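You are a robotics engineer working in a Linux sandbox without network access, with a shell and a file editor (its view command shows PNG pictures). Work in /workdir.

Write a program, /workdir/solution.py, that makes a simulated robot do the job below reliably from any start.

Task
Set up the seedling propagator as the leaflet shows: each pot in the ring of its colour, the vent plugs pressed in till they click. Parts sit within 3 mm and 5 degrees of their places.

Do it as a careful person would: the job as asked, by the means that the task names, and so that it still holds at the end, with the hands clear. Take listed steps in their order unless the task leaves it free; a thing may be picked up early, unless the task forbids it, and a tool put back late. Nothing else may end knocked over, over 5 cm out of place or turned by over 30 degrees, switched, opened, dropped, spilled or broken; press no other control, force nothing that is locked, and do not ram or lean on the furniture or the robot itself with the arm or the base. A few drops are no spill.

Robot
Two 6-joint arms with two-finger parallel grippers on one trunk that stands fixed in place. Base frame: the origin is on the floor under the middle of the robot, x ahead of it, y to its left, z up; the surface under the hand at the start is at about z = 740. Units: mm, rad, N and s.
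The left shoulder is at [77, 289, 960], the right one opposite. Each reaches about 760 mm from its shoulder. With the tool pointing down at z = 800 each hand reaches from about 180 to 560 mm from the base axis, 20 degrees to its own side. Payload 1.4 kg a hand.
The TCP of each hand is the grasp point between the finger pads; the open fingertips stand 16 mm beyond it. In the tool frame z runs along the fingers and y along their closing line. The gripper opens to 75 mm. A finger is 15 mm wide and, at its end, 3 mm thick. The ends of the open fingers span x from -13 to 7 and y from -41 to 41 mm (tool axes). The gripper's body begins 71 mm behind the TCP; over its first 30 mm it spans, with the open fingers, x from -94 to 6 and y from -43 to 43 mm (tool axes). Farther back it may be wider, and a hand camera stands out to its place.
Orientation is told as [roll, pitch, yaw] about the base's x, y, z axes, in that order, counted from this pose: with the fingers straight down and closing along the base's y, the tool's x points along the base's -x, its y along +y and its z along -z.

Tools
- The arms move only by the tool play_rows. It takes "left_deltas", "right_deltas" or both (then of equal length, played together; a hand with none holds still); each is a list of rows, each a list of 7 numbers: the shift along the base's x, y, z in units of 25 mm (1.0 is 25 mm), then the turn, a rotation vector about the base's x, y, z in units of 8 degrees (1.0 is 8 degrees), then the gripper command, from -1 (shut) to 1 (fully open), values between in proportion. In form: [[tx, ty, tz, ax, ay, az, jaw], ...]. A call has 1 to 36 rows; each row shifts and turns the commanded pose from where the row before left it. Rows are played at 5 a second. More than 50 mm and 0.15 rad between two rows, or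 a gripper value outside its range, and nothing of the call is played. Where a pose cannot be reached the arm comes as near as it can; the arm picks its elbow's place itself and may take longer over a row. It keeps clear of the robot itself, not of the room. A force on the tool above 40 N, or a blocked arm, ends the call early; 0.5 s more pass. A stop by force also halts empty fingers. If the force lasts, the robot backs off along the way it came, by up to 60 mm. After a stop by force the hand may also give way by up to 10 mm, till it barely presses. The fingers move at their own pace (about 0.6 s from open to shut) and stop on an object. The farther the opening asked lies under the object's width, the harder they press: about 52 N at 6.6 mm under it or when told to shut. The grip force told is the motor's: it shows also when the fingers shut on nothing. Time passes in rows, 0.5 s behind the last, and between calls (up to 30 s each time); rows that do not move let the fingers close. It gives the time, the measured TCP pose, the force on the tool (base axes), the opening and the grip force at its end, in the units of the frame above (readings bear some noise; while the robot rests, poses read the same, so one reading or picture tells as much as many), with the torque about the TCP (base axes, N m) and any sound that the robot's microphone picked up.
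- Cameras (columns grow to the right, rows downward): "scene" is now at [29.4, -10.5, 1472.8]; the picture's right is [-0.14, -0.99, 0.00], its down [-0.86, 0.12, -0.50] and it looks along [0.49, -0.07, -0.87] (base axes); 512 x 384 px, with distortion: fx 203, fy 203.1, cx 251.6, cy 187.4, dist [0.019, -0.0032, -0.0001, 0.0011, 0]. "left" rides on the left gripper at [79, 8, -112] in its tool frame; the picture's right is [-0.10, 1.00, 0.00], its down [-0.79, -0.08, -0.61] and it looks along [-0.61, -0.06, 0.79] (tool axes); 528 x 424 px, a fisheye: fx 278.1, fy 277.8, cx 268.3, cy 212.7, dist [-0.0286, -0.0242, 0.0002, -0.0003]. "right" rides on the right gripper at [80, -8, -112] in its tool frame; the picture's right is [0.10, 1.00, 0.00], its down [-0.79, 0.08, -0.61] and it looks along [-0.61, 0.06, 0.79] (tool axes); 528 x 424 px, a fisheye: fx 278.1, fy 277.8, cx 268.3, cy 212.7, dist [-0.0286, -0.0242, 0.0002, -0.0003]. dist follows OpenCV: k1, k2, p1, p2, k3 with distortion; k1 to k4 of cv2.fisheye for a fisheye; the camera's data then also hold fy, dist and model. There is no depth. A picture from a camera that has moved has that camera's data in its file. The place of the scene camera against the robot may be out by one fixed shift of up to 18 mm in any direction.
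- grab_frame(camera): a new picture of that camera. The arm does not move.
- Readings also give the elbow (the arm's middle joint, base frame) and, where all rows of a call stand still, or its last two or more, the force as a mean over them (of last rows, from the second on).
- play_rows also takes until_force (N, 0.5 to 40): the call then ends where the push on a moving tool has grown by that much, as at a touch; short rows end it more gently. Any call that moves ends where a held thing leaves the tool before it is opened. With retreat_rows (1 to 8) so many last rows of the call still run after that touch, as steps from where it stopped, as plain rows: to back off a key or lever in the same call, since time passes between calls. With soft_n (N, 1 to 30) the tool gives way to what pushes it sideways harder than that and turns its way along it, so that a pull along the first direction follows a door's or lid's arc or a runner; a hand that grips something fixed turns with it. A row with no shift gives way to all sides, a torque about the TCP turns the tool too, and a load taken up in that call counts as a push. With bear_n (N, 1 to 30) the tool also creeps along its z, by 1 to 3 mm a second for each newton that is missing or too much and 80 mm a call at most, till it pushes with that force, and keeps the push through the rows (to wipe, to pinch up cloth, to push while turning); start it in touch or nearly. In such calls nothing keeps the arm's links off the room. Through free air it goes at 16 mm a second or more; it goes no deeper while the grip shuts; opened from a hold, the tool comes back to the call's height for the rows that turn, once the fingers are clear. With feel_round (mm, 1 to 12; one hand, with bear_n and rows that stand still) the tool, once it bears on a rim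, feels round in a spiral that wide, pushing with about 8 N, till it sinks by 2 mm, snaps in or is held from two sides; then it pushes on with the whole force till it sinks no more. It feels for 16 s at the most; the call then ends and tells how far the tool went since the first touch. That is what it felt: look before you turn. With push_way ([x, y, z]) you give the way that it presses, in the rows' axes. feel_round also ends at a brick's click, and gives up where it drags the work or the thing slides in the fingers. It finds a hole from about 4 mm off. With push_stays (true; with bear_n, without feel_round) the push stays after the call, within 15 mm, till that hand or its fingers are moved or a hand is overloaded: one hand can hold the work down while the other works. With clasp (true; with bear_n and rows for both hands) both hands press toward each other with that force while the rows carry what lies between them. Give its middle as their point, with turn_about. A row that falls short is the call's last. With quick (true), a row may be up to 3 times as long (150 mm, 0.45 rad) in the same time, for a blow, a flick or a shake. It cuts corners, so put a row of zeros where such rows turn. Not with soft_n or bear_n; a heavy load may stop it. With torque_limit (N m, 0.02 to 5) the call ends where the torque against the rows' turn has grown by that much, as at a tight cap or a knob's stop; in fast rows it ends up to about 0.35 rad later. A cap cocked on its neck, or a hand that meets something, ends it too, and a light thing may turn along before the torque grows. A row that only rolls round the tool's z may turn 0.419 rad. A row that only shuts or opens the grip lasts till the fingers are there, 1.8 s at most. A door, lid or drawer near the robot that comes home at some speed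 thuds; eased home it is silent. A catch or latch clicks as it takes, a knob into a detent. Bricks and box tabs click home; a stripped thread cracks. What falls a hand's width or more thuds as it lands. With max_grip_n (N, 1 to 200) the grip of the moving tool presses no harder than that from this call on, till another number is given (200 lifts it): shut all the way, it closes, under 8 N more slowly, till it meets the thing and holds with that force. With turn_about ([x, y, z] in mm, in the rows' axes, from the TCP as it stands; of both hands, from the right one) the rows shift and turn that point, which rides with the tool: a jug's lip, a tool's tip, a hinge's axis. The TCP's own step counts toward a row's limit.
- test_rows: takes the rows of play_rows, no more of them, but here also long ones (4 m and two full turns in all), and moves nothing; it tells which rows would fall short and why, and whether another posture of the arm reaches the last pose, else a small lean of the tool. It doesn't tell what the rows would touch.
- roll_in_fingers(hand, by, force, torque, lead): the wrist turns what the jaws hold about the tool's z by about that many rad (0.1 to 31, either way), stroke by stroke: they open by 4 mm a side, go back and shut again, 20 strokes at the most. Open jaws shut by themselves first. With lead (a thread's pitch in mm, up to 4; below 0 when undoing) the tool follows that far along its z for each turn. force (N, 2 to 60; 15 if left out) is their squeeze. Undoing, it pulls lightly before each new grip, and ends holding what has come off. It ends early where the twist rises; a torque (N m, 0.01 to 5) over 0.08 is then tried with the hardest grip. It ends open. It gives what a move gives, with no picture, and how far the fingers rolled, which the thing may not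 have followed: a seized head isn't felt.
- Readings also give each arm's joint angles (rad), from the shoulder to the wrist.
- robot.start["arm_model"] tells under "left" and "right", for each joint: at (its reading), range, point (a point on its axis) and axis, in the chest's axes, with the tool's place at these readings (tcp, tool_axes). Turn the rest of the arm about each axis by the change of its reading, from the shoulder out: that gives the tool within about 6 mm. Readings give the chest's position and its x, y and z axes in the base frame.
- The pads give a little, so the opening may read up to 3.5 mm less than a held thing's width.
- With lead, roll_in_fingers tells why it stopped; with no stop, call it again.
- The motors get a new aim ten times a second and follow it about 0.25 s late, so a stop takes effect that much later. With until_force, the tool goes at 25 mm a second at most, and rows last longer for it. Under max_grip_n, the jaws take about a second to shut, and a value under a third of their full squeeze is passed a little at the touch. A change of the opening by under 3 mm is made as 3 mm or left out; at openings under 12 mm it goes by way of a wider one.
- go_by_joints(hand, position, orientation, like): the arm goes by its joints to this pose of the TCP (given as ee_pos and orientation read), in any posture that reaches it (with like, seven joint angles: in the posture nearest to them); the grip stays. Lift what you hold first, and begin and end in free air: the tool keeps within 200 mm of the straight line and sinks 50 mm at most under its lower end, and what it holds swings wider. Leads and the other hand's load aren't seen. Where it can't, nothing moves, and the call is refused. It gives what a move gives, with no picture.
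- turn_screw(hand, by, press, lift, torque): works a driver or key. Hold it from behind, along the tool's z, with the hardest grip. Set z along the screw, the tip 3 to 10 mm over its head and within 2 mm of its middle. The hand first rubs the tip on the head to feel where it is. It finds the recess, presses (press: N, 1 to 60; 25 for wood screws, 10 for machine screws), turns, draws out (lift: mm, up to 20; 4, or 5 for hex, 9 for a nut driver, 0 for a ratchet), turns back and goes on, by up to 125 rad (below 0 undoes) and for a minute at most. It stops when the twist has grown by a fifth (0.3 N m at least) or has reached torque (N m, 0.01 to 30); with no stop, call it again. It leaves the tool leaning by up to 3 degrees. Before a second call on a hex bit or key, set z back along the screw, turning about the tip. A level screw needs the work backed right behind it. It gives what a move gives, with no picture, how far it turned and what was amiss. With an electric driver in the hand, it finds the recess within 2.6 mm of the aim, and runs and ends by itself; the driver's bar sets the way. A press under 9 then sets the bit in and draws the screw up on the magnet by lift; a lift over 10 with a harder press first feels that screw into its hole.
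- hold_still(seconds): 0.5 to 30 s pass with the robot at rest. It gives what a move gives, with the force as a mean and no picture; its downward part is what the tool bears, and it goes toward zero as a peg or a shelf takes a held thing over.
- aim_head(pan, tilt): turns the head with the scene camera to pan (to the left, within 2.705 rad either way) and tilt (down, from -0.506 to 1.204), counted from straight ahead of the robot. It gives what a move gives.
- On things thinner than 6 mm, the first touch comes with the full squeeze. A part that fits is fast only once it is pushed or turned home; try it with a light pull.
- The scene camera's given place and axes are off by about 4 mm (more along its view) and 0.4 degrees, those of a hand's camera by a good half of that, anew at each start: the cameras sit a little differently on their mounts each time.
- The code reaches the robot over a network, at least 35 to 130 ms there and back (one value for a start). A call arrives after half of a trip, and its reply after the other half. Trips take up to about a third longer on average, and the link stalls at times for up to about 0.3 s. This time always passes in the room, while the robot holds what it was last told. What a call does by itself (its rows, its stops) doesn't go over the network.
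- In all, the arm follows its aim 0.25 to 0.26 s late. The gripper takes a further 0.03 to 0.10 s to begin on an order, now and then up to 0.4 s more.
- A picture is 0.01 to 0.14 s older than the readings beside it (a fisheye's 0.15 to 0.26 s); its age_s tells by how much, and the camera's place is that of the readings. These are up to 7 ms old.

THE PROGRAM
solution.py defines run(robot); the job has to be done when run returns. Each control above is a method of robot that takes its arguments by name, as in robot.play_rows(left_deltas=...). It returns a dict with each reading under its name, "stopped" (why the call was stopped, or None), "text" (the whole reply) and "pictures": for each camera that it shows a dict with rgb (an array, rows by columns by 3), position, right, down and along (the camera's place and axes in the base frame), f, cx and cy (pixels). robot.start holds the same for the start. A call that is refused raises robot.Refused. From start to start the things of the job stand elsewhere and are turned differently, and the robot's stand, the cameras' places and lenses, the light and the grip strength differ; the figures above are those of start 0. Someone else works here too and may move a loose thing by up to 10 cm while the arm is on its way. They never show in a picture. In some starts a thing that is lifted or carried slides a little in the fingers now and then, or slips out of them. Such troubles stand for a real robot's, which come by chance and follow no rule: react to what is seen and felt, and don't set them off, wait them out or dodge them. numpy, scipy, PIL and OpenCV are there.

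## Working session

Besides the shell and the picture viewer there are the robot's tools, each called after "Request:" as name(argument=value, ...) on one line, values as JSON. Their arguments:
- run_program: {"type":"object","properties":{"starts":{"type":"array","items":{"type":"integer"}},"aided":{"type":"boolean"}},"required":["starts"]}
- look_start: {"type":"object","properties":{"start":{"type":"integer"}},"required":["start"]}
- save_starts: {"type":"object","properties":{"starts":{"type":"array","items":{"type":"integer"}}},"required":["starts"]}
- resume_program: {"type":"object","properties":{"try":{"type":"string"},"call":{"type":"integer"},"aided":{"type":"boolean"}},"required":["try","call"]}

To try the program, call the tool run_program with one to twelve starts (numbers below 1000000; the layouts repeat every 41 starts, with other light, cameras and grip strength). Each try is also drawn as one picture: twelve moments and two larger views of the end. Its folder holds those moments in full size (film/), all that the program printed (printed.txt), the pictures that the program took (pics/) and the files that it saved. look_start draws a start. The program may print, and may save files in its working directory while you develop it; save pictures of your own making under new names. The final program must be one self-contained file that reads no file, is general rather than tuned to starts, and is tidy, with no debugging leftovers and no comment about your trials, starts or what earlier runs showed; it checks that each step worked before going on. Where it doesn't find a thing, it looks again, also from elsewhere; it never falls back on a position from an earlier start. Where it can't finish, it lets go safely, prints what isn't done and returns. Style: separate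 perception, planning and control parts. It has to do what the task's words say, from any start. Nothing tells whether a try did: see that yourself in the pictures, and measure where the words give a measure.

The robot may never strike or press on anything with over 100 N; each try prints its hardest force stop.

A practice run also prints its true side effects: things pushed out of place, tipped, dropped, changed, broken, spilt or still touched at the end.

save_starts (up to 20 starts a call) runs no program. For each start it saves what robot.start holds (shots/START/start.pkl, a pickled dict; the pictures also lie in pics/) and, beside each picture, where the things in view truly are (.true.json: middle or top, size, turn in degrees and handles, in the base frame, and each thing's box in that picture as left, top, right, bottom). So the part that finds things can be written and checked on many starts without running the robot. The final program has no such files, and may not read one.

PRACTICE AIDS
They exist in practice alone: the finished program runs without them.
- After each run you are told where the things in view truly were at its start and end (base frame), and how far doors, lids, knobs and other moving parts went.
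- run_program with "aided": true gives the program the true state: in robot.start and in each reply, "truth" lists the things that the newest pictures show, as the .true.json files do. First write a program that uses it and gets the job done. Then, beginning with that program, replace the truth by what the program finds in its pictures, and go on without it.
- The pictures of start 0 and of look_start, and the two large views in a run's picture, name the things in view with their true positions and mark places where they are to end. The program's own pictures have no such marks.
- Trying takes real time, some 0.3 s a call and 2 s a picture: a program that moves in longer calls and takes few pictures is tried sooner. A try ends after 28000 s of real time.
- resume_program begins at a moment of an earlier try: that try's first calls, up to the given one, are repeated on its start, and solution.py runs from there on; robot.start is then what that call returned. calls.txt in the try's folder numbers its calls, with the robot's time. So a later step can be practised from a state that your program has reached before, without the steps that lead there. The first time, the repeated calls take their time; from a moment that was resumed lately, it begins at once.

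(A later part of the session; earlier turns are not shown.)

```bash
cd /workdir && cat src/d_plan.py
```

```text
# ======================================================================================================================
# Planning
# ======================================================================================================================

HOVER, GUIDE_ROOM = 45.0, 33.0
# With the tool above this height the fingertips clear the tallest loose part.
SAFE_HEIGHT = TABLE + 126
APPROACH_GAP, RELEASE_GAP = 18, 10
TILTS = np.arange(-50, 61, 5) * DEG
RELAY_COST, TRAY_COST, CLEARING_COST = 3.0, 4.0, 5.0


class Seat:
    """Where a part goes: on which other part (None for the table), how exactly, and through which gates.

    A gate is a height above the seat at which the part enters an opening, with how well it must be lined up there.
    """

    def __init__(self, parent, pose, tolerance=np.inf, gates=()):
        self.parent, self.pose, self.tolerance, self.gates = parent, pose, tolerance, gates
        self.hover = GUIDE_ROOM + (gates[0][0] if gates else 0)

    @property
    def world(self):
        return self.parent.world @ self.pose if self.parent else self.pose

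    def miss(self, thing):
        """The step (shift and turn, in the base's axes) from a part to the nearest pose in which it fits the seat."""
        own, seat = thing.world, self.world
        if thing.kind.is_round:
            return np.r_[seat[:3, 3] - own[:3, 3], turn_between(own[:3, 2], seat[:3, 2])]
        return min((step_between(own, seat @ other) for other in thing.kind.turns), key=lambda step: length(step[3:]))

    def fault(self, thing):
        """How far the farthest corner of a part is from its place."""
        corners = thing.kind.hull.vertices * ([0.7, 0.7, 0.6] if thing.kind.is_round else 1)
        return length(carry(nudged(thing.world, self.miss(thing)), corners) - carry(thing.world, corners)).max()

    def has_taken(self, thing):
        """Whether a part that is still held is in far enough to be let go."""
        if thing.kind.is_round:
            return -self.miss(thing)[2] < self.gates[-1][0] / 2 and length(self.miss(thing)[:2]) < 8
        return self.fault(thing) < self.tolerance

    def settled(self, thing):
        """The pose of a part that stands squarely on this seat, at the spot where it is seen."""
        local = inverse(self.world) @ thing.world
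        return self.world @ make_pose([*local[:2, 3], 0], about_z(heading(local)))


class Ground:
    """What stands around the kit: the robot's deck, the leaflets, and maybe low things beside the kit's own area."""
    CELL, CORNER, SHAPE = 2.0, np.array([-100, -900]), (560, 850)

    def __init__(self, things, leaflets):
        middles, outside = np.array([thing.world[:3, 3] for thing in things]), np.ones(self.SHAPE, np.uint8)
        self.near = max(middles[:, 0].min() + 10, DECK_FRONT + 80)
        corners = list(itertools.product(*np.c_[middles.min(0), middles.max(0)]))
        self.draw(outside, np.vstack([corners, *(carry(thing.world, thing.kind.vertices) for thing in things)]), 0)
        self.unknown = np.float32(TABLE + 22 * (ndimage.distance_transform_edt(outside) * self.CELL > 26))
        places = np.moveaxis(np.indices(self.SHAPE), 0, -1) * self.CELL + self.CORNER
        self.fixed = np.float32(DECK_TOP + 10) * (places[..., 0] < DECK_FRONT + 4)
        for leaflet in leaflets:
            behind, aside = np.moveaxis((places - leaflet[:2, 3]) @ leaflet[:2, :2], -1, 0)
            sheet = TABLE + np.minimum((behind + 18) / np.tan(LEAFLET_LEAN), LEAFLET_HEIGHT)
            self.fixed = np.maximum(self.fixed, np.float32(sheet * (np.abs(aside) < LEAFLET_HALF + 10)))

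    @classmethod
    def cells(cls, points):
        return np.clip(np.rint((points[..., :2] - cls.CORNER) / cls.CELL), 0, np.array(cls.SHAPE) - 1).astype(np.int32)

    @classmethod
    def draw(cls, grid, points, value):
        cv2.fillConvexPoly(grid, cv2.convexHull(cls.cells(points)[:, ::-1].copy()), value)


class Relief:
    """The heights of all that stands on the table but the part to be moved, widened by several margins."""
    MARGINS, COSTS = (2, 5, 10, 18), (np.inf, 2.5, 0.6, 0.2)

    def __init__(self, ground, things, moved):
        self.ground, heights = ground, ground.unknown.copy()
        if moved:
            ground.draw(heights, carry(moved.world, moved.kind.sole(45)), TABLE)
        pieces = [carry(thing.world, solid.vertices) for thing in things if moved not in thing.lineage()
                  for solid in thing.kind.bulk]
        for piece in sorted(pieces, key=lambda piece: piece[:, 2].max()):
            ground.draw(heights, piece, piece[:, 2].max())
        disks = (length(np.moveaxis(np.mgrid[-9:10, -9:10], 0, -1)) * ground.CELL <= margin for margin in self.MARGINS)
        self.layers = np.stack([cv2.dilate(np.maximum(heights, ground.fixed), np.uint8(disk)) for disk in disks], -1)

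    def headroom(self, poses, points):
        """For each pose and margin, how far the lowest of the points that ride on the pose is above the relief."""
        world = points @ np.swapaxes(poses[..., :3, :3], -1, -2) + poses[..., None, :3, 3]
        cells = self.ground.cells(world)
        return (world[..., 2:] - self.layers[cells[..., 0], cells[..., 1]]).min(-2)

    def crowding(self, poses, points):
        return np.where(self.headroom(poses, points) < 1.0, self.COSTS, 0).sum(-1)

    def free_spots(self, kind, room):
        """Poses within the kit's own area at which a part can stand with this much room around it."""
        places = itertools.product(np.arange(self.ground.near, 680, 18), range(-520, 400, 18), [TABLE])
        turns = [about_z(yaw * DEG) for yaw in ([0] if kind.is_round else range(0, 180, 15))]
        poses = np.array([make_pose(place, axes) for place in places for axes in turns])
        poses = poses[self.headroom(poses, kind.sole(0)[::5])[:, 2] > -1]
        return poses[self.headroom(poses, kind.sole(room - self.MARGINS[2]))[:, 2] > -1]


class Holds:
    """Ways to hold a part: the grips, and for each the tool's pose in the part's frame."""

    def __init__(self, kind, pairs):
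        self.kind, self.grips, self.tools = kind, [grip for grip, _ in pairs], np.array([tool for _, tool in pairs])
        self.costs = np.array([grip.cost for grip in self.grips])


@functools.lru_cache(maxsize=None)
def holds_of(kind):
    """All grips of a part at all tilts at which the hand is clear of the pieces that it does not pinch."""
    pairs = []
    for grip, tilt in itertools.product(kind.grips, TILTS):
        points = carry(grip.tool(tilt), hand_points(grip.opening(APPROACH_GAP)))
        pinched = np.r_[grip.place, grip.top - 0.5]
        if all(solid.distance(points[points[:, 2] > (grip.top + 6 if solid.distance(pinched) < 0 else 0)]).min() > 2
               for solid in kind.bulk):
            pairs.append((grip, grip.tool(tilt)))
    return Holds(kind, pairs)


class Reach:
    """Tells what poses of the tool cost one arm."""

    def __init__(self, eye):
        self.eye, self.shunned = eye, []

    def strain(self, tools, fine):
        """Little where the arm is at ease, the camera looks down at the work and nothing has gone wrong before."""
        eye = self.eye
        joints, raised = eye.joints_for(tools), eye.joints_for(make_pose(HOVER * UP) @ tools)
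        margin = np.minimum(eye.arm.margin(joints), eye.arm.margin(raised) + 0.03)
        camera = tools[..., :3, :3] @ eye.camera.pose[:3, 3]
        slant, ahead = np.arccos(unit(camera)[..., 2]) / DEG, tools[..., 0, 3] + camera[..., 0] - DECK_FRONT
        cost = 2.5 * ramp(margin, 0.4, 0.05) ** 2 + 0.15 * (joints[..., 4] - np.pi / 2) ** 2 + 0.04 * joints[..., 5] ** 2
        cost += (1.0 if fine else 0.3) * ((slant - 45) / 21) ** 2 * (1 + ramp(slant, 60, 85)) + 3 * ramp(ahead, 25, -10)
        for other in self.shunned:
            apart = (tools - other)[..., :3, :] / [0.5, 0.5, 0.5, 90]
            cost += 2 * np.exp(-(apart ** 2).sum((-2, -1)))
        return np.where((margin > 0.05) & (ahead > -10), cost, np.inf)

    def strains(self, holds, poses, fine):
        """For poses of a part and holds on it: the tool's poses for each of the part's turns, and their strain."""
        tools = (poses[..., None, :, :] @ holds.kind.turns)[..., None, :, :, :] @ holds.tools[:, None]
        level = np.abs(tools[..., 2, 1]) < 0.25
        return tools, np.where(level, self.strain(tools, fine) + holds.costs[:, None], np.inf)

    def least_strains(self, holds, poses, fine):
        """The strain for each of many poses of a part and each hold, at the best of the part's turns."""
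        return np.concatenate([self.strains(holds, some, fine)[1].min(-1)
                               for some in np.array_split(poses, len(poses) // 30 + 1)])

    def best_tools(self, holds, pose, relief, gap, fine):
        """For each hold on a part at one pose: the cost and the tool's pose at the best of the part's turns."""
        tools, costs = self.strains(holds, pose, fine)
        for grip, tool, cost in zip(holds.grips, tools, costs):
            able = np.isfinite(cost)
            cost[able] += relief.crowding(tool[able], hand_points(grip.opening(gap)))
        return costs.min(1), tools[np.arange(len(costs)), costs.argmin(1)]


class Move:
    """A plan to carry a part to a seat: by which arm and grip, and with which poses of the tool at its start and end."""

    def __init__(self, cost, thing, eye, grip, start, end, seat):
        self.cost, self.thing, self.eye, self.grip, self.seat = cost, thing, eye, grip, seat
        self.start, self.end, self.hold = start, end, inverse(thing.world) @ start


def cheapest(moves):
    return min(moves, key=lambda move: move.cost)


class Planner:
    """Chooses arms, grips, free spots, viewpoints and paths for the scene as it is known now."""

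    def __init__(self, scene, eyes, leaflets):
        self.scene, self.eyes, self.ground = scene, eyes, Ground(scene.things, leaflets)
        self.reaches = {eye: Reach(eye) for eye in eyes}

    def relief(self, moved=None, without=()):
        return Relief(self.ground, [thing for thing in self.scene.things if thing not in without], moved)

    def shun(self, eye, tool):
        self.reaches[eye].shunned.append(tool)

    # Moves

    def _ends(self, kind, pose, relief, gap=APPROACH_GAP, fine=False):
        """The costs and tool poses at one end of a move, for each arm and hold."""
        found = [reach.best_tools(holds_of(kind), pose, relief, gap, fine) for reach in self.reaches.values()]
        return np.array([costs for costs, _ in found]), np.array([tools for _, tools in found])

    def _strains(self, kind, poses, fine):
        return np.stack([reach.least_strains(holds_of(kind), poses, fine) for reach in self.reaches.values()], 1)

    def _move(self, thing, start, end, rest, seat):
        """The move with the arm and hold that suit both its ends best; rest is the cost of what must follow it."""
        costs = start[0] + end[0] + rest
        arm, k = np.unravel_index(np.argmin(costs), costs.shape)
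        return Move(costs[arm, k], thing, self.eyes[arm], holds_of(thing.kind).grips[k], start[1][arm, k], end[1][arm, k],
                    seat)

    def _relays(self, thing, start, spots, relief, onward):
        """Some good moves to free spots, given what the way on from there costs with each arm and hold."""
        strains, ways = self._strains(thing.kind, spots, False), 0.002 * length(spots[:, :3, 3] - thing.world[:3, 3])
        moves = []
        for k in np.argsort((start[0] + strains).min((1, 2)) + (strains + onward).min((1, 2)) + ways)[:80]:
            end = self._ends(thing.kind, spots[k], relief)
            moves.append(self._move(thing, start, end, (end[0] + onward).min() + RELAY_COST + ways[k], Seat(None, spots[k])))
            if sum(np.isfinite(move.cost) for move in moves) == 12:
                break
        return moves

    def _toward(self, thing, seat, relief):
        """The move straight to a seat, or to a free spot from which the part is taken anew."""
        start, end = self._ends(thing.kind, thing.world, relief), self._ends(thing.kind, seat.world, relief, RELEASE_GAP, True)
        best = self._move(thing, start, end, 0, seat)
        for room, worth_it in ((30, start[0].min() + end[0].min() + RELAY_COST), (16, 1000)):
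            if best.cost > worth_it:
                best = cheapest([best, *self._relays(thing, start, relief.free_spots(thing.kind, room), relief, end[0])])
        return best

    def _with_clearing(self, thing, plan):
        """The move that a plan gives or, if it is much better without some small parts, a move of one of those."""
        best = plan(self.relief(thing))
        loose = [other for other in self.scene.things if other.kind.is_round and not other.parent and other is not thing]
        if best.cost < 3 * CLEARING_COST or not loose:
            return best
        bare = plan(self.relief(thing, loose))
        points = hand_points(bare.grip.opening(APPROACH_GAP))
        needed = np.vstack([carry(bare.start, points), carry(bare.end, points), carry(bare.seat.world, thing.kind.sole(8))])

        def room(kind, poses):
            low = needed[needed[:, 2] < TABLE + kind.height + 3, :2]
            return length(poses[..., None, :2, 3] - low).min(-1, initial=np.inf) - kind.half[0]

        blockers = [other for other in loose if room(other.kind, other.world) < 20]
        cost = bare.cost + CLEARING_COST * len(blockers)
        moves = []
        for other in blockers if cost < best.cost else []:
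            relief = self.relief(other)
            spots = relief.free_spots(other.kind, 20)
            moves += self._relays(other, self._ends(other.kind, other.world, relief), spots[room(other.kind, spots) > 32],
                                  relief, 0)
        return next((move for move in sorted(moves, key=lambda move: move.cost) if np.isfinite(move.cost)), best)

    def move(self, thing, seat):
        """The next move on a part's way to its seat."""
        return self._with_clearing(thing, lambda relief: self._toward(thing, seat, relief))

    def first_of(self, seats):
        """The next move for several parts whose order is free: that of the part which would lose most by waiting."""
        moves = [self.move(thing, seat) for thing, seat in seats.items()]
        others = [thing for thing in self.scene.things if thing not in seats]

        def loss(thing, move):
            placed = [Thing(other.kind, pose=seat.world) for other, seat in seats.items() if other is not thing]
            last = self._toward(thing, seats[thing], Relief(self.ground, others + placed, thing))
            return min(last.cost, 50) - move.cost - (CLEARING_COST if move.thing is not thing else 0)

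        return moves[np.argmax([loss(*pair) for pair in zip(seats, moves)])] if len(moves) > 1 else moves[0]

    def pair_off(self, things, seats):
        """The order of two like seats in which they suit two like parts best."""
        return min((seats, seats[::-1]),
                   key=lambda order: sum(min(self.move(*pair).cost, 50) for pair in zip(things, order)))

    def tray_move(self, tray, places):
        """A move of the empty tray to a spot that the arms reach much better, or None if it is well where it is."""
        relief = self.relief(tray)
        spots = np.concatenate([[tray.world], relief.free_spots(tray.kind, 26)])
        totals = 0.01 * length(spots[:, :3, 3] - spots[0, :3, 3])
        for thing, place in places.items():
            taking = np.minimum(self._ends(thing.kind, thing.world, self.relief(thing))[0], 30)
            seating = np.minimum(self._strains(thing.kind, spots @ place, True), 30)
            totals += np.minimum((taking + seating).min((1, 2)), taking.min() + seating.min((1, 2)) + RELAY_COST + 0.5)
        self.totals = totals  # dbg
        start = self._ends(tray.kind, tray.world, relief)
        best = cheapest(self._move(tray, start, self._ends(tray.kind, spots[k], relief), totals[k] + TRAY_COST,
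                                   Seat(None, spots[k])) for k in np.argsort(totals)[:40])
        return best if best.cost < totals[0] else None

    @staticmethod
    def _hold_now(move):
        return Holds(move.thing.kind, [(move.grip, inverse(move.thing.world) @ move.eye.tool.world)])

    def seating(self, move, seat):
        """The cost and the tool's pose for putting a part on a seat as it is held now."""
        costs, tools = self.reaches[move.eye].best_tools(self._hold_now(move), seat.world, self.relief(move.thing),
                                                         RELEASE_GAP, True)
        return costs[0], tools[0]

    def aside(self, move):
        """A free spot nearby at which a part can be set down as it is held now, or None."""
        relief = self.relief(move.thing)
        for room in (30, 16):
            spots = relief.free_spots(move.thing.kind, room)
            costs = 0.01 * length(spots[:, :3, 3] - move.thing.world[:3, 3])
            costs += self.reaches[move.eye].least_strains(self._hold_now(move), spots, False)[:, 0]
            for seat in (Seat(None, spots[k]) for k in np.argsort(costs)[:60]):
                if np.isfinite(self.seating(move, seat)[0]):
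                    return seat
        return None

    # Viewpoints

    @staticmethod
    def _riding_points(eye, opening, held):
        load = [carry(inverse(eye.tool.world) @ held.world, held.kind.sole(0))] if held else []
        return np.vstack([hand_points(round(opening)), *load])

    def _view_costs(self, shot, thing, tools, held=None):
        costs = self.reaches[shot.eye].strain(tools, False)
        costs += self.relief(held).crowding(make_pose(-15 * UP) @ tools, self._riding_points(shot.eye, shot.opening, held))
        costs += 3 * ramp(unit(carry(tools, shot.eye.camera.pose[:3, 3]) - thing.middle)[:, 2], np.cos(35 * DEG), 1)
        for k in np.flatnonzero(np.isfinite(costs)):
            costs[k] += 6 * (1 - self.scene.would_see(shot, tools[k], thing))
        return costs

    def outlooks(self, thing, shots, count=3):
        """Arms and poses from which an empty hand sees a thing well, each from another side; shots give the cameras."""
        place, tools = thing.middle, []
        above = max(SAFE_HEIGHT + 15 - place[2], thing.kind.height / 2 + 70)
        for yaw, tilt, back in itertools.product(range(-90, 91, 30), (-15, 5, 25, 45), (0, 40)):
            axes = about_z(yaw * DEG) @ about_y(-tilt * DEG) @ FINGERS_DOWN
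            way = axes[:, 2] / axes[2, 2] * above + back * unit(axes[:, 0] * [1, 1, 0])
            tools.append(make_pose(place + way, axes))
        tools, found = np.array(tools), []
        costs = np.array([self._view_costs(shot, thing, tools) for shot in shots])
        cameras = carry(tools, shots[0].eye.camera.pose[:3, 3])
        while len(found) < count and np.isfinite(costs.min()):
            arm, k = np.unravel_index(np.argmin(costs), costs.shape)
            found.append((shots[arm].eye, tools[k]))
            costs += 6 * ramp(length(cameras - cameras[k]), 200, 40)
        return found

    def beside(self, shot, held, tool, thing):
        """A pose near a given one from which the camera sees a thing past the large part that the hand holds."""
        tools = np.array([shifted(tool, way) for reach in (90, 150) for way in circle(reach, 0, count=8)] + [tool])
        costs = self._view_costs(shot, thing, tools, held) + 0.006 * length(tools[:, :3, 3] - tool[:3, 3])
        return tools[np.argmin(costs)] if np.isfinite(costs.min()) else tool

    # Paths

    def path(self, eye, start, goal, opening, held=None):
        """Legs of joint waypoints from start to goal: up, across as low as is safe, and down."""
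        relief, points = self.relief(held), self._riding_points(eye, opening, held)
        ends, tries = [eye.tool_at(start), eye.tool_at(goal)], []
        for height in np.arange(min(ends[0][2, 3], ends[1][2, 3], 1050), 1060, 12):
            rises = [max(height - end[2, 3], 0) for end in ends]
            up, down = (eye.arm.within(eye.joints_for(np.array([shifted(end, z * UP) for z in np.linspace(0, rise, 8)])))
                        for end, rise in zip(ends, rises))
            across = np.linspace(up[-1], down[-1], 40)
            room = relief.headroom(np.array([eye.tool_at(joints) for joints in across]), points)[:, -1].min()
            tries.append((min(room, 22), -height, [up, across, down[::-1]]))
            if room > 22:
                break
        return max(tries, key=lambda entry: entry[:2])[2]
```

```bash
cd /workdir && sed -n 1,290p src/e_control.py
```

```text
# ======================================================================================================================
# Control
# ======================================================================================================================

# Poses of the left hand (mirrored for the right) high above the table: x, y, z, tilt and yaw in degrees.
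PARK = (230, 430, 1000, 0, 0)
SURVEYS = [[(430, 400, 970, 10, 0), (500, 250, 970, 15, 0), (400, 160, 970, 10, -10), (230, 120, 980, 0, -10), PARK],
           [(320, 540, 950, 0, 40), (500, 470, 950, 30, 0), (540, 330, 950, 30, -25), (500, 90, 950, 25, -10),
            (330, 60, 940, 5, -55), (290, 270, 950, -10, 0), PARK]]
# What a miss counts for (in mm) for each mm or rad along and about x, y and z.
MISS_WEIGHTS = np.array([1, 1, 0.4, 20, 20, 70])
# Where a part is tried in turn when it catches on a rim: mm along and across the line of sight.
PECKS = [(0, 0), (0, 0), (1.5, 0), (-1.5, 0), (0, 1.3), (0, -1.3), (2.8, 0), (-2.8, 0)]
MAX_ROUNDS, MAX_ATTEMPTS = 70, 8


class Mishap(Exception):
    """A move went wrong, and the job goes on from how things stand now."""


class Unfinished(Exception):
    """A step of the job cannot be done."""


def raised(step, height):
    return step + np.r_[height * UP, 0, 0, 0]


class Hand:
    """Moves one arm and its gripper.

    Friction lets each joint rest anywhere in a band around its command. The band's middle drifts and is learnt.
    """
    BAND = np.array([0.0025, 0.019, 0.008, 0.006, 0.005, 0.004])
    STRIDE = 3.5

    def __init__(self, robot, side, belief):
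        self.robot, self.side, self.arm = robot, side, Arm(side)
        tool = self.arm.forward(self._read_joints(robot.start))
        self.eye = Eye(self.arm, inverse(tool) @ camera_pose(robot.start["pictures"][side]), belief)
        self.jaw, self.parked, self.clicked, self.shot = 75.0, False, False, None
        self.move, self.width = None, 0.0
        self._read(robot.start)
        self.command, self.middle = self.joints, np.zeros(6)

    @property
    def tool(self):
        return self.eye.tool.world

    @property
    def held(self):
        return self.move.thing if self.move else None

    def _read_joints(self, reply):
        """The third of the seven readings belongs to no joint of these arms."""
        return np.delete(reply[self.side + "_joint angles"], 2)

    def _read(self, reply):
        self.joints = self._read_joints(reply)
        self.opening, self.force = reply[self.side + "_opening"], np.array(reply[self.side + "_contact_force"])
        if self.held and self.held.kind.snaps and any(word in str(reply.get("heard")) for word in ("snap", "click")):
            self.clicked = True
        self.eye.posture.read(self.joints)

    def play(self, commands, rests=1, **options):
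        """Plays commands for the joints, one a row."""
        rows, last = [], self.arm.forward(self.command)
        for pose in map(self.arm.forward, commands):
            step = step_between(last, pose)
            parts = int(max(length(step[:3]) / 48, length(step[3:]) / 0.14)) + 1
            rows, last = rows + [[*step[:3] / 25 / parts, *step[3:] / (8 * DEG) / parts]] * parts, pose
        rows = [[*map(float, row), self.jaw / 37.5 - 1] for row in rows + [[0] * 6] * rests]
        self.parked = False
        for first in range(0, len(rows), 36):
            reply = self.robot.play_rows(**{self.side + "_deltas": rows[first:first + 36]}, **options)
            self._read(reply)
            DBG.played(self, commands, reply)  # dbg
            if reply["stopped"]:
                self.command = self.joints
                raise Mishap(f"the {self.side} arm was stopped ({reply['stopped']})")
        self.command = commands[-1] if len(commands) else self.command

    def follow(self, waypoints, learn=True):
        """Takes the joints through waypoints, with the command of each moving joint at the leading end of its band."""
        commands, last, ways = [], self.joints, np.zeros(6)
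        for joints in waypoints:
            moving = np.abs(joints - last) > 0.0004
            ways, last = np.where(moving, np.sign(joints - last), ways), np.where(moving, joints, last)
            commands.append(np.clip(last + self.middle + ways * self.BAND, *self.arm.LIMITS.T + [[0.005], [-0.005]]))
        self.play(commands)
        lag = self.command - self.joints
        if np.abs(lag).max() > 0.09:
            self.command = self.joints
        elif learn:
            self.middle = np.clip(self.middle + 0.4 * np.abs(ways) * (lag - ways * self.BAND - self.middle), -0.04, 0.04)
        if self.held and self.opening < self.width - 3.5:
            raise Mishap(f"the {self.held.kind.name} slipped")

    def relax(self):
        """Stops pushing on whatever the hand touches."""
        self.follow([self.joints])

    def travel(self, legs):
        """Follows legs of waypoints, each with a gentle start and end."""
        waypoints = [self.joints]
        for leg in (leg for leg in legs if np.abs(leg[-1] - leg[0]).max() > 0.002):
            poses = [self.arm.forward(joints) for joints in leg]
            steps = np.array([step_between(*pair) for pair in zip(poses, poses[1:])])
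            times = np.r_[0, np.cumsum(np.maximum(length(steps[:, :3]) / 28, length(steps[:, 3:]) / 0.085) + 1e-6)]
            marks = times[-1] * (1 - np.cos(np.linspace(0, np.pi, int(times[-1]) + 5)[1:])) / 2
            waypoints += list(np.array([np.interp(marks, times, column) for column in leg.T]).T)
        self.follow(waypoints)

    def go_high(self, x, y, z, tilt, yaw):
        """Goes straight to a pose high above the table, given as for the left hand."""
        axes = about_z(self.arm.sign * yaw * DEG) @ about_y(-tilt * DEG) @ FINGERS_DOWN
        self.travel([np.linspace(self.joints, self.arm.inverse(make_pose([x, self.arm.sign * y, z], axes)), 20)])

    def steer(self, frame, step, spare_shoulder=False, learn=True):
        """Shifts a frame that rides with the tool, and turns the tool about it.

        The shoulder's joint sticks and then jumps, so small steps are left to the others, at the cost of a slight lean.
        """
        point = frame.world[:3, 3]
        if length(step[:3]) > 9 and not spare_shoulder or length(step[3:]) > 0.06:
            pivot, count = make_pose(point), int(max(length(step[:3]) / 11, length(step[3:]) / 0.04)) + 2
            tools = [nudged(pivot, step * k / count) @ inverse(pivot) @ self.tool for k in range(1, count + 1)]
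            waypoints = self.arm.within(self.eye.joints_for(np.array(tools)))
        else:
            weights = np.array([1, 1, 1, 25, 25, 60])
            slopes = self.arm.jacobian(self.joints + self.eye.posture.offsets, point) * weights[:, None]
            change = np.linalg.solve(slopes.T @ slopes + 4 * np.eye(6), slopes.T @ (step * weights))
            if spare_shoulder or abs(change[1]) < 0.014:
                slopes[:, 1] = 0
                change = np.linalg.solve(slopes.T @ slopes + 4 * np.eye(6), slopes.T @ (step * weights))
            waypoints = [self.joints + change / 2, self.joints + change]
        self.follow(waypoints, learn)

    def settle(self, frame, miss, tolerance):
        """Steers a frame that rides with the tool until its miss, as the readings give it, is within the tolerance."""
        for attempt in range(6):
            if length(miss() * MISS_WEIGHTS) < tolerance * (1 + 0.15 * attempt):
                break
            self.steer(frame, miss())

    def lower(self, frame, miss, floor):
        """Lowers a frame in short steps till it is this high above where it has no miss; tells if the way was free."""
        aim = -miss()[2]
        while aim > floor:
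            aim = max(aim - self.STRIDE, floor)
            self.steer(frame, raised(miss(), aim), learn=False)
            lag = -miss()[2] - aim
            DBG.note("   lower", aim, miss(), self.force)  # dbg
            if lag > 8 or lag > 2.5 and self.force[2] > 3:
                return False
        return True

    def press(self, frame):
        """Pushes straight down, harder and harder, till something clicks. Each joint leads by its share of the load."""
        start, lead = self.command, self.arm.jacobian(self.joints, frame.world[:3, 3])[2] / -self.arm.STIFFNESS
        force = 0
        while not self.clicked and force < 27:
            force += 3
            self.play([start + lead * (force - 1.5), start + lead * force])
        DBG.note("pressed", force, self.force, self.clicked)  # dbg
        self.play([start + lead * force * k / 3 for k in (2, 1, 0)])
        return self.clicked

    def rise(self, height):
        if height > 3:
            self.steer(self.eye.tool, raised(np.zeros(6), height))

    def set_jaw(self, opening, **options):
        self.jaw = float(opening)
        self.play([], rests=2, **options)

    def shoot(self):
        reply = self.robot.grab_frame(camera=self.side)
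        DBG.shot(self, reply)  # dbg
        self.shot = Shot(self.eye, reply["pictures"][self.side], self.opening, self.held)
        return self.shot

    def park(self):
        if not self.parked:
            self.rise(920 - self.tool[2, 3])
            self.go_high(*PARK)
            self.parked = True


class Workplace:
    """Both hands and what they see: looking, searching, taking and putting."""

    def __init__(self, robot, parts):
        self.robot, self.scene, self.planner, self.aim = robot, Scene(parts), None, None
        self.hands = {hand.eye: hand for hand in (Hand(robot, side, self.scene.belief) for side in ("left", "right"))}

    # Moving about

    def park(self, but=None):
        for hand in self.hands.values():
            if hand is not but:
                hand.park()

    def go_over(self, hand, tool, height=0.0, opening=None):
        """Takes a hand to some height over a pose, with the other one out of the way. An empty hand keeps high."""
        self.aim, tool = (hand.eye, tool), shifted(tool, height * UP)
        self.park(but=hand)
        if opening:
            hand.rise(SAFE_HEIGHT - hand.tool[2, 3])
            hand.jaw = float(opening)
        goal = hand.arm.within(hand.eye.joints_for(tool))
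        hand.travel(self.planner.path(hand.eye, hand.joints, goal, opening or hand.opening, hand.held))
        if length(step_between(hand.tool, tool) * [1, 1, 1, 150, 150, 150]) > 30:
            raise Mishap(f"the {hand.side} hand did not get there")

    # Looking

    def begin(self):
        """Finds the leaflets with the head's camera and the parts with those of the hands."""
        self.park()
        self.robot.aim_head(pan=0.0, tilt=0.85)
        leaflets = find_leaflets(self.robot.grab_frame(camera="scene")["pictures"]["scene"])
        self.survey()
        self.planner = Planner(self.scene, list(self.hands), leaflets)

    def survey(self):
        """Looks over the whole table for the lost parts, and again from elsewhere if one is still missing."""
        shots = []
        for poses in SURVEYS:
            self.park()
            for hand in self.hands.values():
                hand.jaw = 75.0
                for pose in poses:
                    hand.go_high(*pose)
                    shots.append(hand.shoot())
                    self.scene.calibrate(shots[-1])
                hand.parked = True
            self.scene.survey(shots)
            for hand in self.hands.values():
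                hand.eye.move_to(hand.joints)
            DBG.scene(self, "survey")  # dbg
            if not self.scene.lost:
                return
        raise Unfinished("not found: " + ", ".join(thing.kind.name for thing in self.scene.lost))

    def look(self, hand, *shifted_things):
        """Takes a picture and updates the scene, allowing for some things having been shifted a little."""
        for thing in shifted_things:
            self.scene.belief.loosen(thing, thing.spread(2.5, yaw=1.5))
        tracks = self.scene.observe(hand.shoot())
        DBG.tracks(self, hand, tracks)  # dbg
        return tracks

    def expect(self, thing, tracks):
        """Makes sure that a picture shows a thing where it was seen last."""
        if not tracks[thing].good:
            self.scene.doubted.add(thing)
            raise Mishap(f"the {thing.kind.name} is not where it was")

    def check_load(self, hand, *shifted_things):
        """Looks at the held part, which may have slid or turned between the pads."""
        thing = hand.held
        self.scene.belief.loosen(thing, SLIDING, PAD_MIDDLE)
        tracks = self.look(hand, *shifted_things)
        if tracks[thing].match < 0.8:
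            poses = [slid(thing.pose, angle * DEG, way) for angle in (-24, -12, 0, 12, 24) for way in (0, 4)]
            if self.scene.refit(thing, hand.shot, hand.eye.tool, poses, 3 * SLIDING, least_count=40):
                tracks = self.scene.observe(hand.shot)
        return tracks

    def try_seat(self, hand, thing, seat):
        """Tests in the last picture whether a part has come to rest on its seat after all."""
        pose = inverse(seat.parent.world) @ nudged(thing.world, seat.miss(thing))
        return self.scene.refit(thing, hand.shot, seat.parent, [pose], thing.spread(1, 1, 1, 1))

    def search(self, thing, seat):
        """Looks from several sides for a part that a picture has missed: in its place, on its seat and nearby."""
        shots, near_seat, glimpsed = [], seat and length(seat.miss(thing)[:2]) < 40, False
        for eye, tool in self.planner.outlooks(thing, [hand.shot for hand in self.hands.values()]):
            hand = self.hands[eye]
            self.go_over(hand, tool, opening=75)
            track = self.look(hand, thing.root)[thing]
            if track.convincing or near_seat and self.try_seat(hand, thing, seat):
                self.scene.doubted.discard(thing)
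                return True
            shots.append(hand.shot)
            if self.scene.relocate(thing, shots):
                DBG.note("relocated", thing.kind.name, thing.world[:3, 3])  # dbg
```

```bash
cd /workdir && sed -n 291,560p src/e_control.py; cat tmp/dbg.py
```

```text
                return True
            glimpsed |= track.good and thing.parent is not None
        if glimpsed:
            self.scene.doubted.discard(thing)
        return glimpsed

    # Taking and putting

    def take(self, move):
        """Grips a part and lifts it."""
        hand, thing, grip = self.hands[move.eye], move.thing, move.grip
        tool, opening = thing.world @ move.hold, grip.opening(APPROACH_GAP)

        def miss(height):
            return lambda: raised(step_between(hand.tool, thing.world @ move.hold), height)

        self.go_over(hand, tool, max(HOVER, SAFE_HEIGHT - tool[2, 3]), opening)
        self.expect(thing, self.look(hand, thing.root))
        for height, tolerance in ((grip.depth + 9, 2.5), (0, 1.6)):
            hand.settle(hand.eye.tool, miss(height), tolerance)
            if self.look(hand)[thing].absent:
                raise Mishap(f"the {thing.kind.name} is not where it was")
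        hand.settle(hand.eye.tool, miss(0), 1.0)
        DBG.note("grasp miss", miss(0)())  # dbg
        if length(miss(0)() * MISS_WEIGHTS) < 4:
            hand.set_jaw(0, max_grip_n=grip.squeeze)
        DBG.note("closed", hand.opening, grip.width)  # dbg
        if not -5 < hand.opening - grip.width < 3:
            hand.set_jaw(opening, max_grip_n=200)
            self.scene.doubted.add(thing)
            raise Mishap(f"the fingers missed the {thing.kind.name}")
        self.scene.attach(thing, hand.eye.tool, IN_HAND, squeezed(thing, move.hold, hand.tool))
        hand.move, hand.width, hand.clicked = move, hand.opening, False
        self.look(hand)
        hand.rise(20)
        self.check_load(hand)

    def put(self, hand, seat):
        """Sets the held part on a seat and lets go of it."""
        thing, (cost, tool) = hand.held, self.planner.seating(hand.move, seat)
        if not np.isfinite(cost):
            raise Mishap(f"the {thing.kind.name} cannot be put down as it is held")
        if seat.parent and not thing.kind.is_round:
            self.go_over(hand, self.planner.beside(hand.shot, thing, shifted(tool, seat.hover * UP), seat.parent))
            self.expect(seat.parent, self.check_load(hand, seat.parent))
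            tool = self.planner.seating(hand.move, seat)[1]
        self.go_over(hand, tool, seat.hover)
        if seat.parent and thing.kind.is_round:
            self.expect(seat.parent, self.check_load(hand, seat.parent.root))
        else:
            self.check_load(hand)
        hand.settle(thing, lambda: raised(seat.miss(thing), seat.hover - 22), 2.5)
        if seat.gates:
            if thing in self.scene.doubted:
                raise Mishap(f"the {thing.kind.name} does not show in the hand")
            self.guide_in(hand, seat)
        else:
            hand.lower(thing, lambda: seat.miss(thing), -4)
            self.check_load(hand)
        self.let_go(hand, seat)

    def guide_in(self, hand, seat):
        """Lowers the held part through the seat's gates; where it catches it is lifted and tried a little aside."""
        thing, gates = hand.held, seat.gates
        ahead = unit((seat.world[:3, 3] - hand.eye.camera.world[:3, 3]) * [1, 1, 0])
        for along, across in PECKS:
            offset = np.r_[along * ahead + across * np.cross(UP, ahead), 0, 0, 0]

            def miss():
                return seat.miss(thing) + offset

            for (height, tolerance), (floor, _) in zip(gates, [*gates[1:], (-6, 0)]):
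                self.line_up(hand, lambda: raised(miss(), height + 3), tolerance)
                hand.steer(thing, raised(miss(), height - 2.5), spare_shoulder=True, learn=False)
                DBG.note("entered", raised(miss(), height), hand.force)  # dbg
                if not hand.lower(thing, miss, floor + 3):
                    break
            if not hand.clicked:
                self.check_load(hand)
            DBG.note("down", seat.miss(thing), "fault", seat.fault(thing), hand.force)  # dbg
            if hand.clicked or seat.has_taken(thing) and (not thing.kind.snaps or hand.press(thing)):
                return
            left = -seat.miss(thing)[2]
            gates = [gate for gate in seat.gates if gate[0] < left + 7] or seat.gates[-1:]
            hand.rise(gates[0][0] + 3 - left)
        raise Mishap(f"the {thing.kind.name} does not go in")

    def line_up(self, hand, miss, tolerance):
        """Steers and looks in turn till a picture shows the held part where it should be."""
        for _ in range(4):
            hand.settle(hand.held, miss, tolerance)
            self.look(hand)
            DBG.note("align", miss())  # dbg
            if length(miss() * MISS_WEIGHTS) < 1.4 * tolerance:
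                return
        hand.settle(hand.held, miss, tolerance)

    def let_go(self, hand, seat):
        """Opens the fingers, draws them up and looks at how the part stands."""
        thing, grip = hand.held, hand.move.grip
        hand.relax()
        self.scene.attach(thing, seat.parent, thing.spread(1, 1, 1, 1), None if seat.parent else seat.settled(thing))
        hand.move = None
        hand.set_jaw(grip.opening(RELEASE_GAP), max_grip_n=200)
        hand.rise(grip.depth + 14)
        convincing = self.look(hand)[thing].convincing
        if seat.parent and not (convincing and seat.fault(thing) < seat.tolerance):
            self.try_seat(hand, thing, seat)
        if not convincing:
            self.scene.doubted.add(thing)
        DBG.note("released", seat.miss(thing), "fault", seat.fault(thing))  # dbg
        DBG.scene(self, "put", thing)  # dbg

    def empty_hands(self):
        """After a mishap, sets down what a hand still holds and notes what it has lost."""
        for hand in (hand for hand in self.hands.values() if hand.held):
            thing, move = hand.held, hand.move
            hand.play([], rests=4)
            if hand.opening < hand.width / 2:
                place = make_pose([*thing.world[:2, 3], TABLE], about_z(heading(thing.world)))
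                self.scene.attach(thing, None, spread(5), place)
                self.scene.doubted.add(thing)
                hand.move = None
            elif hand.clicked:
                self.let_go(hand, move.seat)
            else:
                hand.width = hand.opening
                seat = self.planner.aside(move)
                if seat is None:
                    raise Unfinished(f"there is no room to set the {thing.kind.name} down")
                self.put(hand, seat)

    def end(self):
        """Leaves nothing in the hands and takes them out of the way."""
        for hand in self.hands.values():
            with contextlib.suppress(Mishap, self.robot.Refused):
                if hand.held:
                    thing, below = hand.held, Seat(None, make_pose([*hand.held.world[:2, 3], TABLE]))
                    hand.move = None
                    hand.lower(thing, lambda: raised(np.zeros(6), below.miss(thing)[2]), -4)
                    hand.set_jaw(min(hand.opening + 14, 75))
            for _ in range(3):
                with contextlib.suppress(Mishap, self.robot.Refused):
                    hand.park()


class Job:
    """The steps of the leaflet, each of them checked before the next begins."""

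    def __init__(self, robot):
        tray, rack, dome, tube, gauge = (Thing(make()) for make in (make_tray, make_rack, make_dome, make_tube, make_float))
        pots, plugs = {colour: Thing(make_pot(colour)) for colour in RINGS}, [Thing(kind) for kind in [make_plug()] * 2]
        self.tray, self.plugs, self.steps = tray, plugs, [[rack], [tube], [gauge], list(pots.values()), [dome], plugs]
        self.seats = {rack: Seat(tray, make_pose(TRAY_FLOOR * UP), 3.0, [(LEDGE - TRAY_FLOOR, 1.3), (3.5, 0.6)]),
                      tube: Seat(rack, np.eye(4), 4.5, [(PLATE, 0.6)]),
                      gauge: Seat(tube, make_pose(TUBE_FLOOR * UP), 4.5, [(40, 0.6)]),
                      dome: Seat(tray, make_pose(LEDGE * UP), 4.8, [(48, 2.5), (RIM - LEDGE, 0.8)])}
        for colour, pot in pots.items():
            self.seats[pot] = Seat(rack, make_pose([*RINGS[colour], 0]), 5.0, [(PLATE, 1.0)])
        for plug, x in zip(plugs, VENTS):
            self.seats[plug] = Seat(dome, make_pose([x, 0, ROOF - STUB]), 4.5, [(STUB, 0.6)])
        plain = [tray, rack, dome, pots["yellow"], pots["blue"], pots["orange"], gauge, *plugs]
        self.place = Workplace(robot, [*plain, pots["white"], tube])
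        self.scene, self.done, self.snapped = self.place.scene, set(), set()
        self.attempts, self.searches = collections.Counter(), collections.Counter()
        self.tray_is_placed = False

    @property
    def to_do(self):
        return [thing for step in self.steps for thing in step if thing not in self.done]

    def run(self):
        self.place.begin()
        for _ in range(MAX_ROUNDS):
            try:
                self.place.empty_hands()
                self.clear_doubts()
                self.check_seats()
                if self.doubts():
                    continue
                if not self.to_do:
                    return
                self.carry_out(self.next_move())
            except (Mishap, self.place.robot.Refused) as mishap:
                print(f"Trying again: {mishap}.")
                self.place.planner.shun(*self.place.aim)
                DBG.note("MISHAP", str(mishap))  # dbg
        raise Unfinished("too much went wrong")

    def doubts(self):
        """The parts that a picture has missed, but for those under the dome and those that were often missed wrongly."""
        covered = [thing for step in self.steps[:4] for thing in step] if self.steps[4][0] in self.done else []
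        return [thing for thing in self.scene.parts
                if thing in self.scene.doubted and thing not in covered and self.searches[thing] < 3]

    def clear_doubts(self):
        while self.doubts():
            thing = self.doubts()[0]
            seat, was_done = self.seats.get(thing), thing in self.done
            DBG.note("SEARCH", thing.kind.name); DBG.focus = [thing]  # dbg
            self.searches[thing] += 1
            if self.place.search(thing, seat):
                if was_done and thing.parent is not seat.parent:
                    self.done.discard(thing)
            elif was_done:
                self.scene.doubted.discard(thing)
            else:
                self.scene.lost.add(thing)
                self.place.survey()

    def check_seats(self):
        """Ticks off the parts that are seen on their seats. After the last of several, their base is looked over."""
        for step in self.steps:
            for thing in (thing for thing in step if thing not in self.done):
                seat = self.seats[thing]
                fits = seat.fault(thing) < seat.tolerance * (0.9 + 0.1 * self.attempts[thing])
                if thing.parent is seat.parent and (thing in self.snapped if thing.kind.snaps else fits):
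                    self.scene.attach(thing, seat.parent, thing.spread(0.6, 0.1, 0.1, 0.4), seat.settled(thing))
                    self.done.add(thing)
                    DBG.note("DONE", thing.kind.name)  # dbg
                    if len(step) > 1 and self.done.issuperset(step):
                        self.scene.doubted.add(seat.parent)
                        self.searches.clear()

    def next_move(self):
        planner = self.place.planner
        if not self.tray_is_placed:
            places = {self.tray: np.eye(4)}
            for thing in self.to_do:
                places[thing] = places[self.seats[thing].parent] @ self.seats[thing].pose
            move = planner.tray_move(self.tray, {thing: places[thing] for thing in self.to_do})
            if move and self.attempts[self.tray] < 3:
                return move
            self.tray_is_placed = True
        things = [thing for thing in next(step for step in self.steps if self.to_do[0] in step) if thing not in self.done]
        if things == self.plugs:
            self.seats.update(zip(things, planner.pair_off(things, [self.seats[thing] for thing in things])))
        return planner.first_of({thing: self.seats[thing] for thing in things})

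    def carry_out(self, move):
        thing, hand = move.thing, self.place.hands[move.eye]
        if not np.isfinite(move.cost):
            raise Unfinished(f"there is no way to bring the {thing.kind.name} to its place")
        if self.attempts[thing] >= MAX_ATTEMPTS:
            raise Unfinished(f"the {thing.kind.name} could not be fitted")
        DBG.move(thing, move)  # dbg
        self.attempts[thing] += 1
        self.searches[thing] = 0
        self.place.take(move)
        try:
            self.place.put(hand, move.seat)
        finally:
            if hand.clicked and thing.kind.snaps:
                self.snapped.add(thing)
        self.tray_is_placed = True


def run(robot):
    job = Job(robot)
    try:
        job.run()
        print("The propagator is set up.")
    except (Unfinished, Mishap, robot.Refused) as reason:
        print(f"Stopped: {reason}. Not in place: {', '.join(thing.kind.name for thing in job.to_do)}.")
    job.place.end()


import pickle, time, traceback
np.set_printoptions(precision=1, suppress=True, linewidth=200)
NAMES = {'green water tray': 'tray', 'grey pot rack': 'rack', 'clear dome': 'dome', 'black gauge tube': 'tube', 'orange float': 'float', 'red vent plug': 'plug', **{c + ' seedling pot': c + ' pot' for c in RINGS}}
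class Dbg:
    def __init__(s): s.log = []; s.truth = []; s.t = 0; s.n = 0; s.focus = None; s.out = open('dbg.txt', 'w'); s.moves = 0
    def fmt(s, a):
        if isinstance(a, np.ndarray) and a.shape == (6,): return str(a[:3].round(1)) + str((a[3:] / DEG).round(1))
        return str(round(a, 2) if isinstance(a, float) else a)
    def note(s, *a): print(f'{s.t:6.1f}', *map(s.fmt, a), file=s.out, flush=True)
    def played(s, hand, commands, r):
        s.t = r['time']; s.moves += 1
        s.log.append(('play', hand.side, np.array(commands), hand.joints, hand.middle.copy(), hand.force, hand.opening, s.t))
        if r['stopped']: s.note('STOPPED', r['stopped'], hand.force, hand.opening)
        extra = [l for l in r['text'].splitlines() if l.strip() and not l.startswith(('time', 'left_', 'right_', 'chest', 'head pan', 'left joints allow', 'right joints allow'))]
        if extra: s.note('TEXT', str(extra)[:300])
    def shot(s, hand, r):
        s.truth = r.get('truth') or []; s.n += 1; s.pic = r['pictures'][hand.side]
        s.log.append(('shot', hand.side, s.n, hand.joints, hand.opening, {k: v for k, v in s.pic.items() if k != 'rgb'}, s.truth, s.t))
    def err(s, th):
        T = [t for t in s.truth if NAMES.get(t['name']) == th.kind.name]
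        if not T: return ''
        c = carry(th.world, [0, 0, th.kind.height / 2]); t = min(T, key=lambda t: length(c - t['centre']))
        return f"e{(c - t['centre']).round(1)}" + ('' if th.kind.is_round else f"y{((heading(th.world) / DEG - t['yaw']) + 90) % 180 - 90:.1f}") + f"t{lean(th.world) / DEG:.1f}/{t['tilt']}"
    def tracks(s, job, hand, tracks):
        s.log.append(('fit', hand.side, s.n, hand.eye.camera.world, hand.tool, [(t.kind.name, t.world, k.count, k.match, k.fill, k.seen) for t, k in tracks.items()]))
        f = [t for t in (s.focus or []) if t in tracks]
        bad = [f'{t.kind.name}:{k.match:.2f}' for t, k in tracks.items() if t not in f and not k.good and k.in_view > 0.7]
        s.note(f'  #{s.n} m{s.moves}', *[f'{t.kind.name} {tracks[t].count}/{tracks[t].match:.2f} {s.err(t)}' for t in f], *(['BAD'] + bad if bad else [])); s.moves = 0
    def scene(s, job, tag, thing=None):
        if thing is None: s.note(tag, *[f'{t.kind.name}{t.world[:2, 3].round()}' for t in job.scene.things])
        s.save()
    def move(s, thing, m):
        s.focus = [thing] + (m.seat.parent.lineage()[:1] if m.seat.parent else [])
        s.note('MOVE', thing.kind.name, m.eye.arm.side, 'w', m.grip.width, 'tilt', round(np.degrees(np.arcsin(-m.hold[2, 0]))), 'cost', float(m.cost), 'from', thing.world[:3, 3].round(), 'to', m.seat.world[:3, 3].round(), 'cpu', round(time.process_time()))
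    def save(s): pickle.dump(s.log, open('log.pkl', 'wb'))
DBG = Dbg()
_run = run
def run(robot):
    try: _run(robot)
    except Exception: DBG.note(traceback.format_exc()); print(traceback.format_exc()[-600:])
    DBG.note('END cpu', round(time.process_time()), 'pics', DBG.n); DBG.save()
```

```bash
cd /workdir && ls runs | tail -30; grep -h "TEXT" runs/017*/dbg.txt | cut -c1-330 | awk '{$1=""; print}' | sed 's/[0-9.]\+/N/g' | sort | uniq -c | sort -rn | head -20; cat tmp/sum.py; cat tmp/fake.py
```

```text
007_start44
008_start3
009_start3
010_start0
010_start12
010_start15
010_start17
010_start26
010_start5
011_start11
011_start24
011_start3
012_start11
012_start24
012_start3
013_start24
014_start11
015_start24
016_start11
016_start17
016_start26
016_start3
017_start1
017_start10
017_start15
017_start17
017_start21
017_start26
017_start4
017_start5
     13  TEXT ["right hand out of reach, approached as far as the arm can: row N (row N: the arm would meet the robot's body; short by N mm and N rad)"]
      6  TEXT ['heard: snap']
      1  TEXT ['stopped in row N (right hand): the held thing left the tool; the commanded pose is now the measured one']
# compact per-move summary of a run's dbg.txt
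import sys,re,glob
for d in [x for a in sys.argv[1:] for x in sorted(glob.glob(f'/workdir/runs/{a}*' if '_' not in a else f'/workdir/runs/{a}'))]:
    out=[]; 
    for l in open(d+'/dbg.txt'):
        w=l.split()
        if len(w)<2: continue
        t=w[0]
        if w[1]=='MOVE':
            m=re.search(r'MOVE (.*) (left|right) w (\d+) tilt (\S+) cost (\S+) from \[(.*?)\] to \[(.*?)\]',l); z=float(m[7].split()[2])
            out.append(f"\n  {float(t):4.0f} {m[1]} {m[2][0]}{m[3]}/{m[4]}({float(m[5]):.1f}){'>' if z<741 else ''}")
        elif w[1]=='down': out.append('d'+re.search(r'fault (\S+)',l)[1][:4])
        elif w[1]=='align': out.append('.')
        elif w[1]=='released': out.append('r'+w[-1][:4])
        elif w[1]=='pressed': out.append('P'+w[2]+('' if w[-1]=='True' else '!'))
        elif w[1]=='DONE': out.append('ok')
        elif w[1]=='SEARCH': out.append('S:'+w[2])
        elif w[1]=='relocated': out.append('reloc')
        elif w[1]=='refit' and w[-1]=='True': out.append('RF'+w[3])
        elif w[1]=='MISHAP': out.append('['+' '.join(w[2:])[:60]+']')
        elif w[1]=='survey' and out: out.append('SURVEY')
        elif w[1]=='END': out.append('END '+t)
        elif 'Traceback' in l: out.append('TRACEBACK')
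        elif w[1]=='TEXT' and 'stops so far' not in l and 'snap' not in l: out.append('T:'+l[13:90].strip())
    print(d.split('/')[-1],re.sub(r'\. (?=\.)','.',' '.join(out)))
# control-flow test: kinematic robot with dead bands, perception stubbed out
import os,sys,pickle
exec(open('/workdir/tmp/dev.py').read()); d=f'/tmp/fk{sys.argv[1]}'; os.makedirs(d,exist_ok=True); os.chdir(d); exec(open('/workdir/tmp/dbg.py').read())
class Fake:
    class Refused(Exception): pass
    def __init__(s,n):
        s.start=pickle.load(open(f'/workdir/shots/{n}/start.pkl','rb')); s.n=n; s.t=0; s.calls=0; s.pics=0
        s.cmd={a:tool_of(s.start,a) for a in('left','right')}; s.q={a:Arm(a).inverse(s.cmd[a]) for a in s.cmd}; s.op={a:75 for a in s.cmd}; s.width=0; s.low=1e9
    def reply(s):
        r=dict(time=s.t,stopped=None,text='',heard='snap' if s.click else None,pictures=s.start['pictures'])
        for a in s.cmd:
            T=Arm(a).forward(s.q[a]); r[a+'_ee_pos']=T[:3,3]; r[a+'_orientation']=Rotation.from_matrix(T[:3,:3]@FINGERS_DOWN).as_euler('xyz'); r[a+'_opening']=s.op[a]; r[a+'_joint angles']=np.insert(s.q[a],2,0); r[a+'_contact_force']=[0,0,0]
        return r
    click=False
    def play_rows(s,left_deltas=None,right_deltas=None,**kw):
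        s.calls+=1
        for a,rows in(('left',left_deltas),('right',right_deltas)):
            if rows is None: continue
            assert 1<=len(rows)<=36; A=Arm(a)
            for r in rows:
                r=np.array(r); assert length(r[:3])*25<=50 and length(r[3:6])*8*DEG<=0.15 and -1<=r[6]<=1 and np.isfinite(r).all()
                s.cmd[a]=nudged(s.cmd[a],np.r_[r[:3]*25,r[3:6]*8*DEG]); g=A.inverse(s.cmd[a])
                if A.margin(g)<-0.01: print('LIMIT',g)
                B=Hand.BAND; s.q[a]=np.clip(s.q[a],g-B,g+B); s.t+=0.2
                s.op[a]=(r[6]+1)*37.5 or s.width
        s.t+=0.6; return s.reply()
    def grab_frame(s,camera): s.pics+=1; return s.reply()
    def aim_head(s,**k): return s.reply()
def _obs(self,shot):
    out={}
    for t in self.things: k=out[t]=Track(t); k.count=200; k.match=k.fill=k.seen=0.9
    self.doubted.clear()
    return out
def _survey(self,shots):
    T=truth(R.n)
    for t in self.parts:
        k=next(i for i,(n,_) in enumerate(T) if n==t.kind.name); self.attach(t,None,spread(1),T.pop(k)[1])
def _refit(self,thing,shot,parent,poses,dev): self.attach(thing,parent,dev,parent.world@poses[0]); return True
Scene.observe=_obs; Scene.survey=_survey; Scene.calibrate=lambda s,shot:True; Scene.refit=_refit
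_aw=View._against_wood; View._against_wood=lambda s,c:_aw(s,c) if isinstance(s,HeadView) else (np.zeros((2,2,2)),np.zeros((2,2)))
_take=Workplace.take
def take(self,move): R.width=move.grip.width; return _take(self,move)
Workplace.take=take
_press=Hand.press
def press(self,*a):
    R.click=True; r=_press(self,*a); R.click=False; return r
Hand.press=press
_lower=Hand.lower
Hand.lower=lambda s,f,m,floor:_lower(s,f,m,max(floor,0))
_mv=DBG.move
def mv(t,m): OUT.append(f'{t.kind.name[:2]}:{m.eye.arm.side[0]}{m.grip.width}/{round(np.degrees(np.arcsin(-m.hold[2,0])))}({m.cost:.1f})'+('' if m.seat.parent else '>')); _mv(t,m)
DBG.move=mv
import io
for n in map(int,sys.argv[1:]):
    R=Fake(n); t0=time.time(); OUT=[]; b=io.StringIO()
    with contextlib.redirect_stdout(b): run(R)
    print(n,'sim',round(R.t),'calls',R.calls,'pics',R.pics,'cpu',round(time.time()-t0),*OUT,*[l for l in b.getvalue().splitlines() if not l.startswith(('leaflet','The prop'))],flush=True)
```

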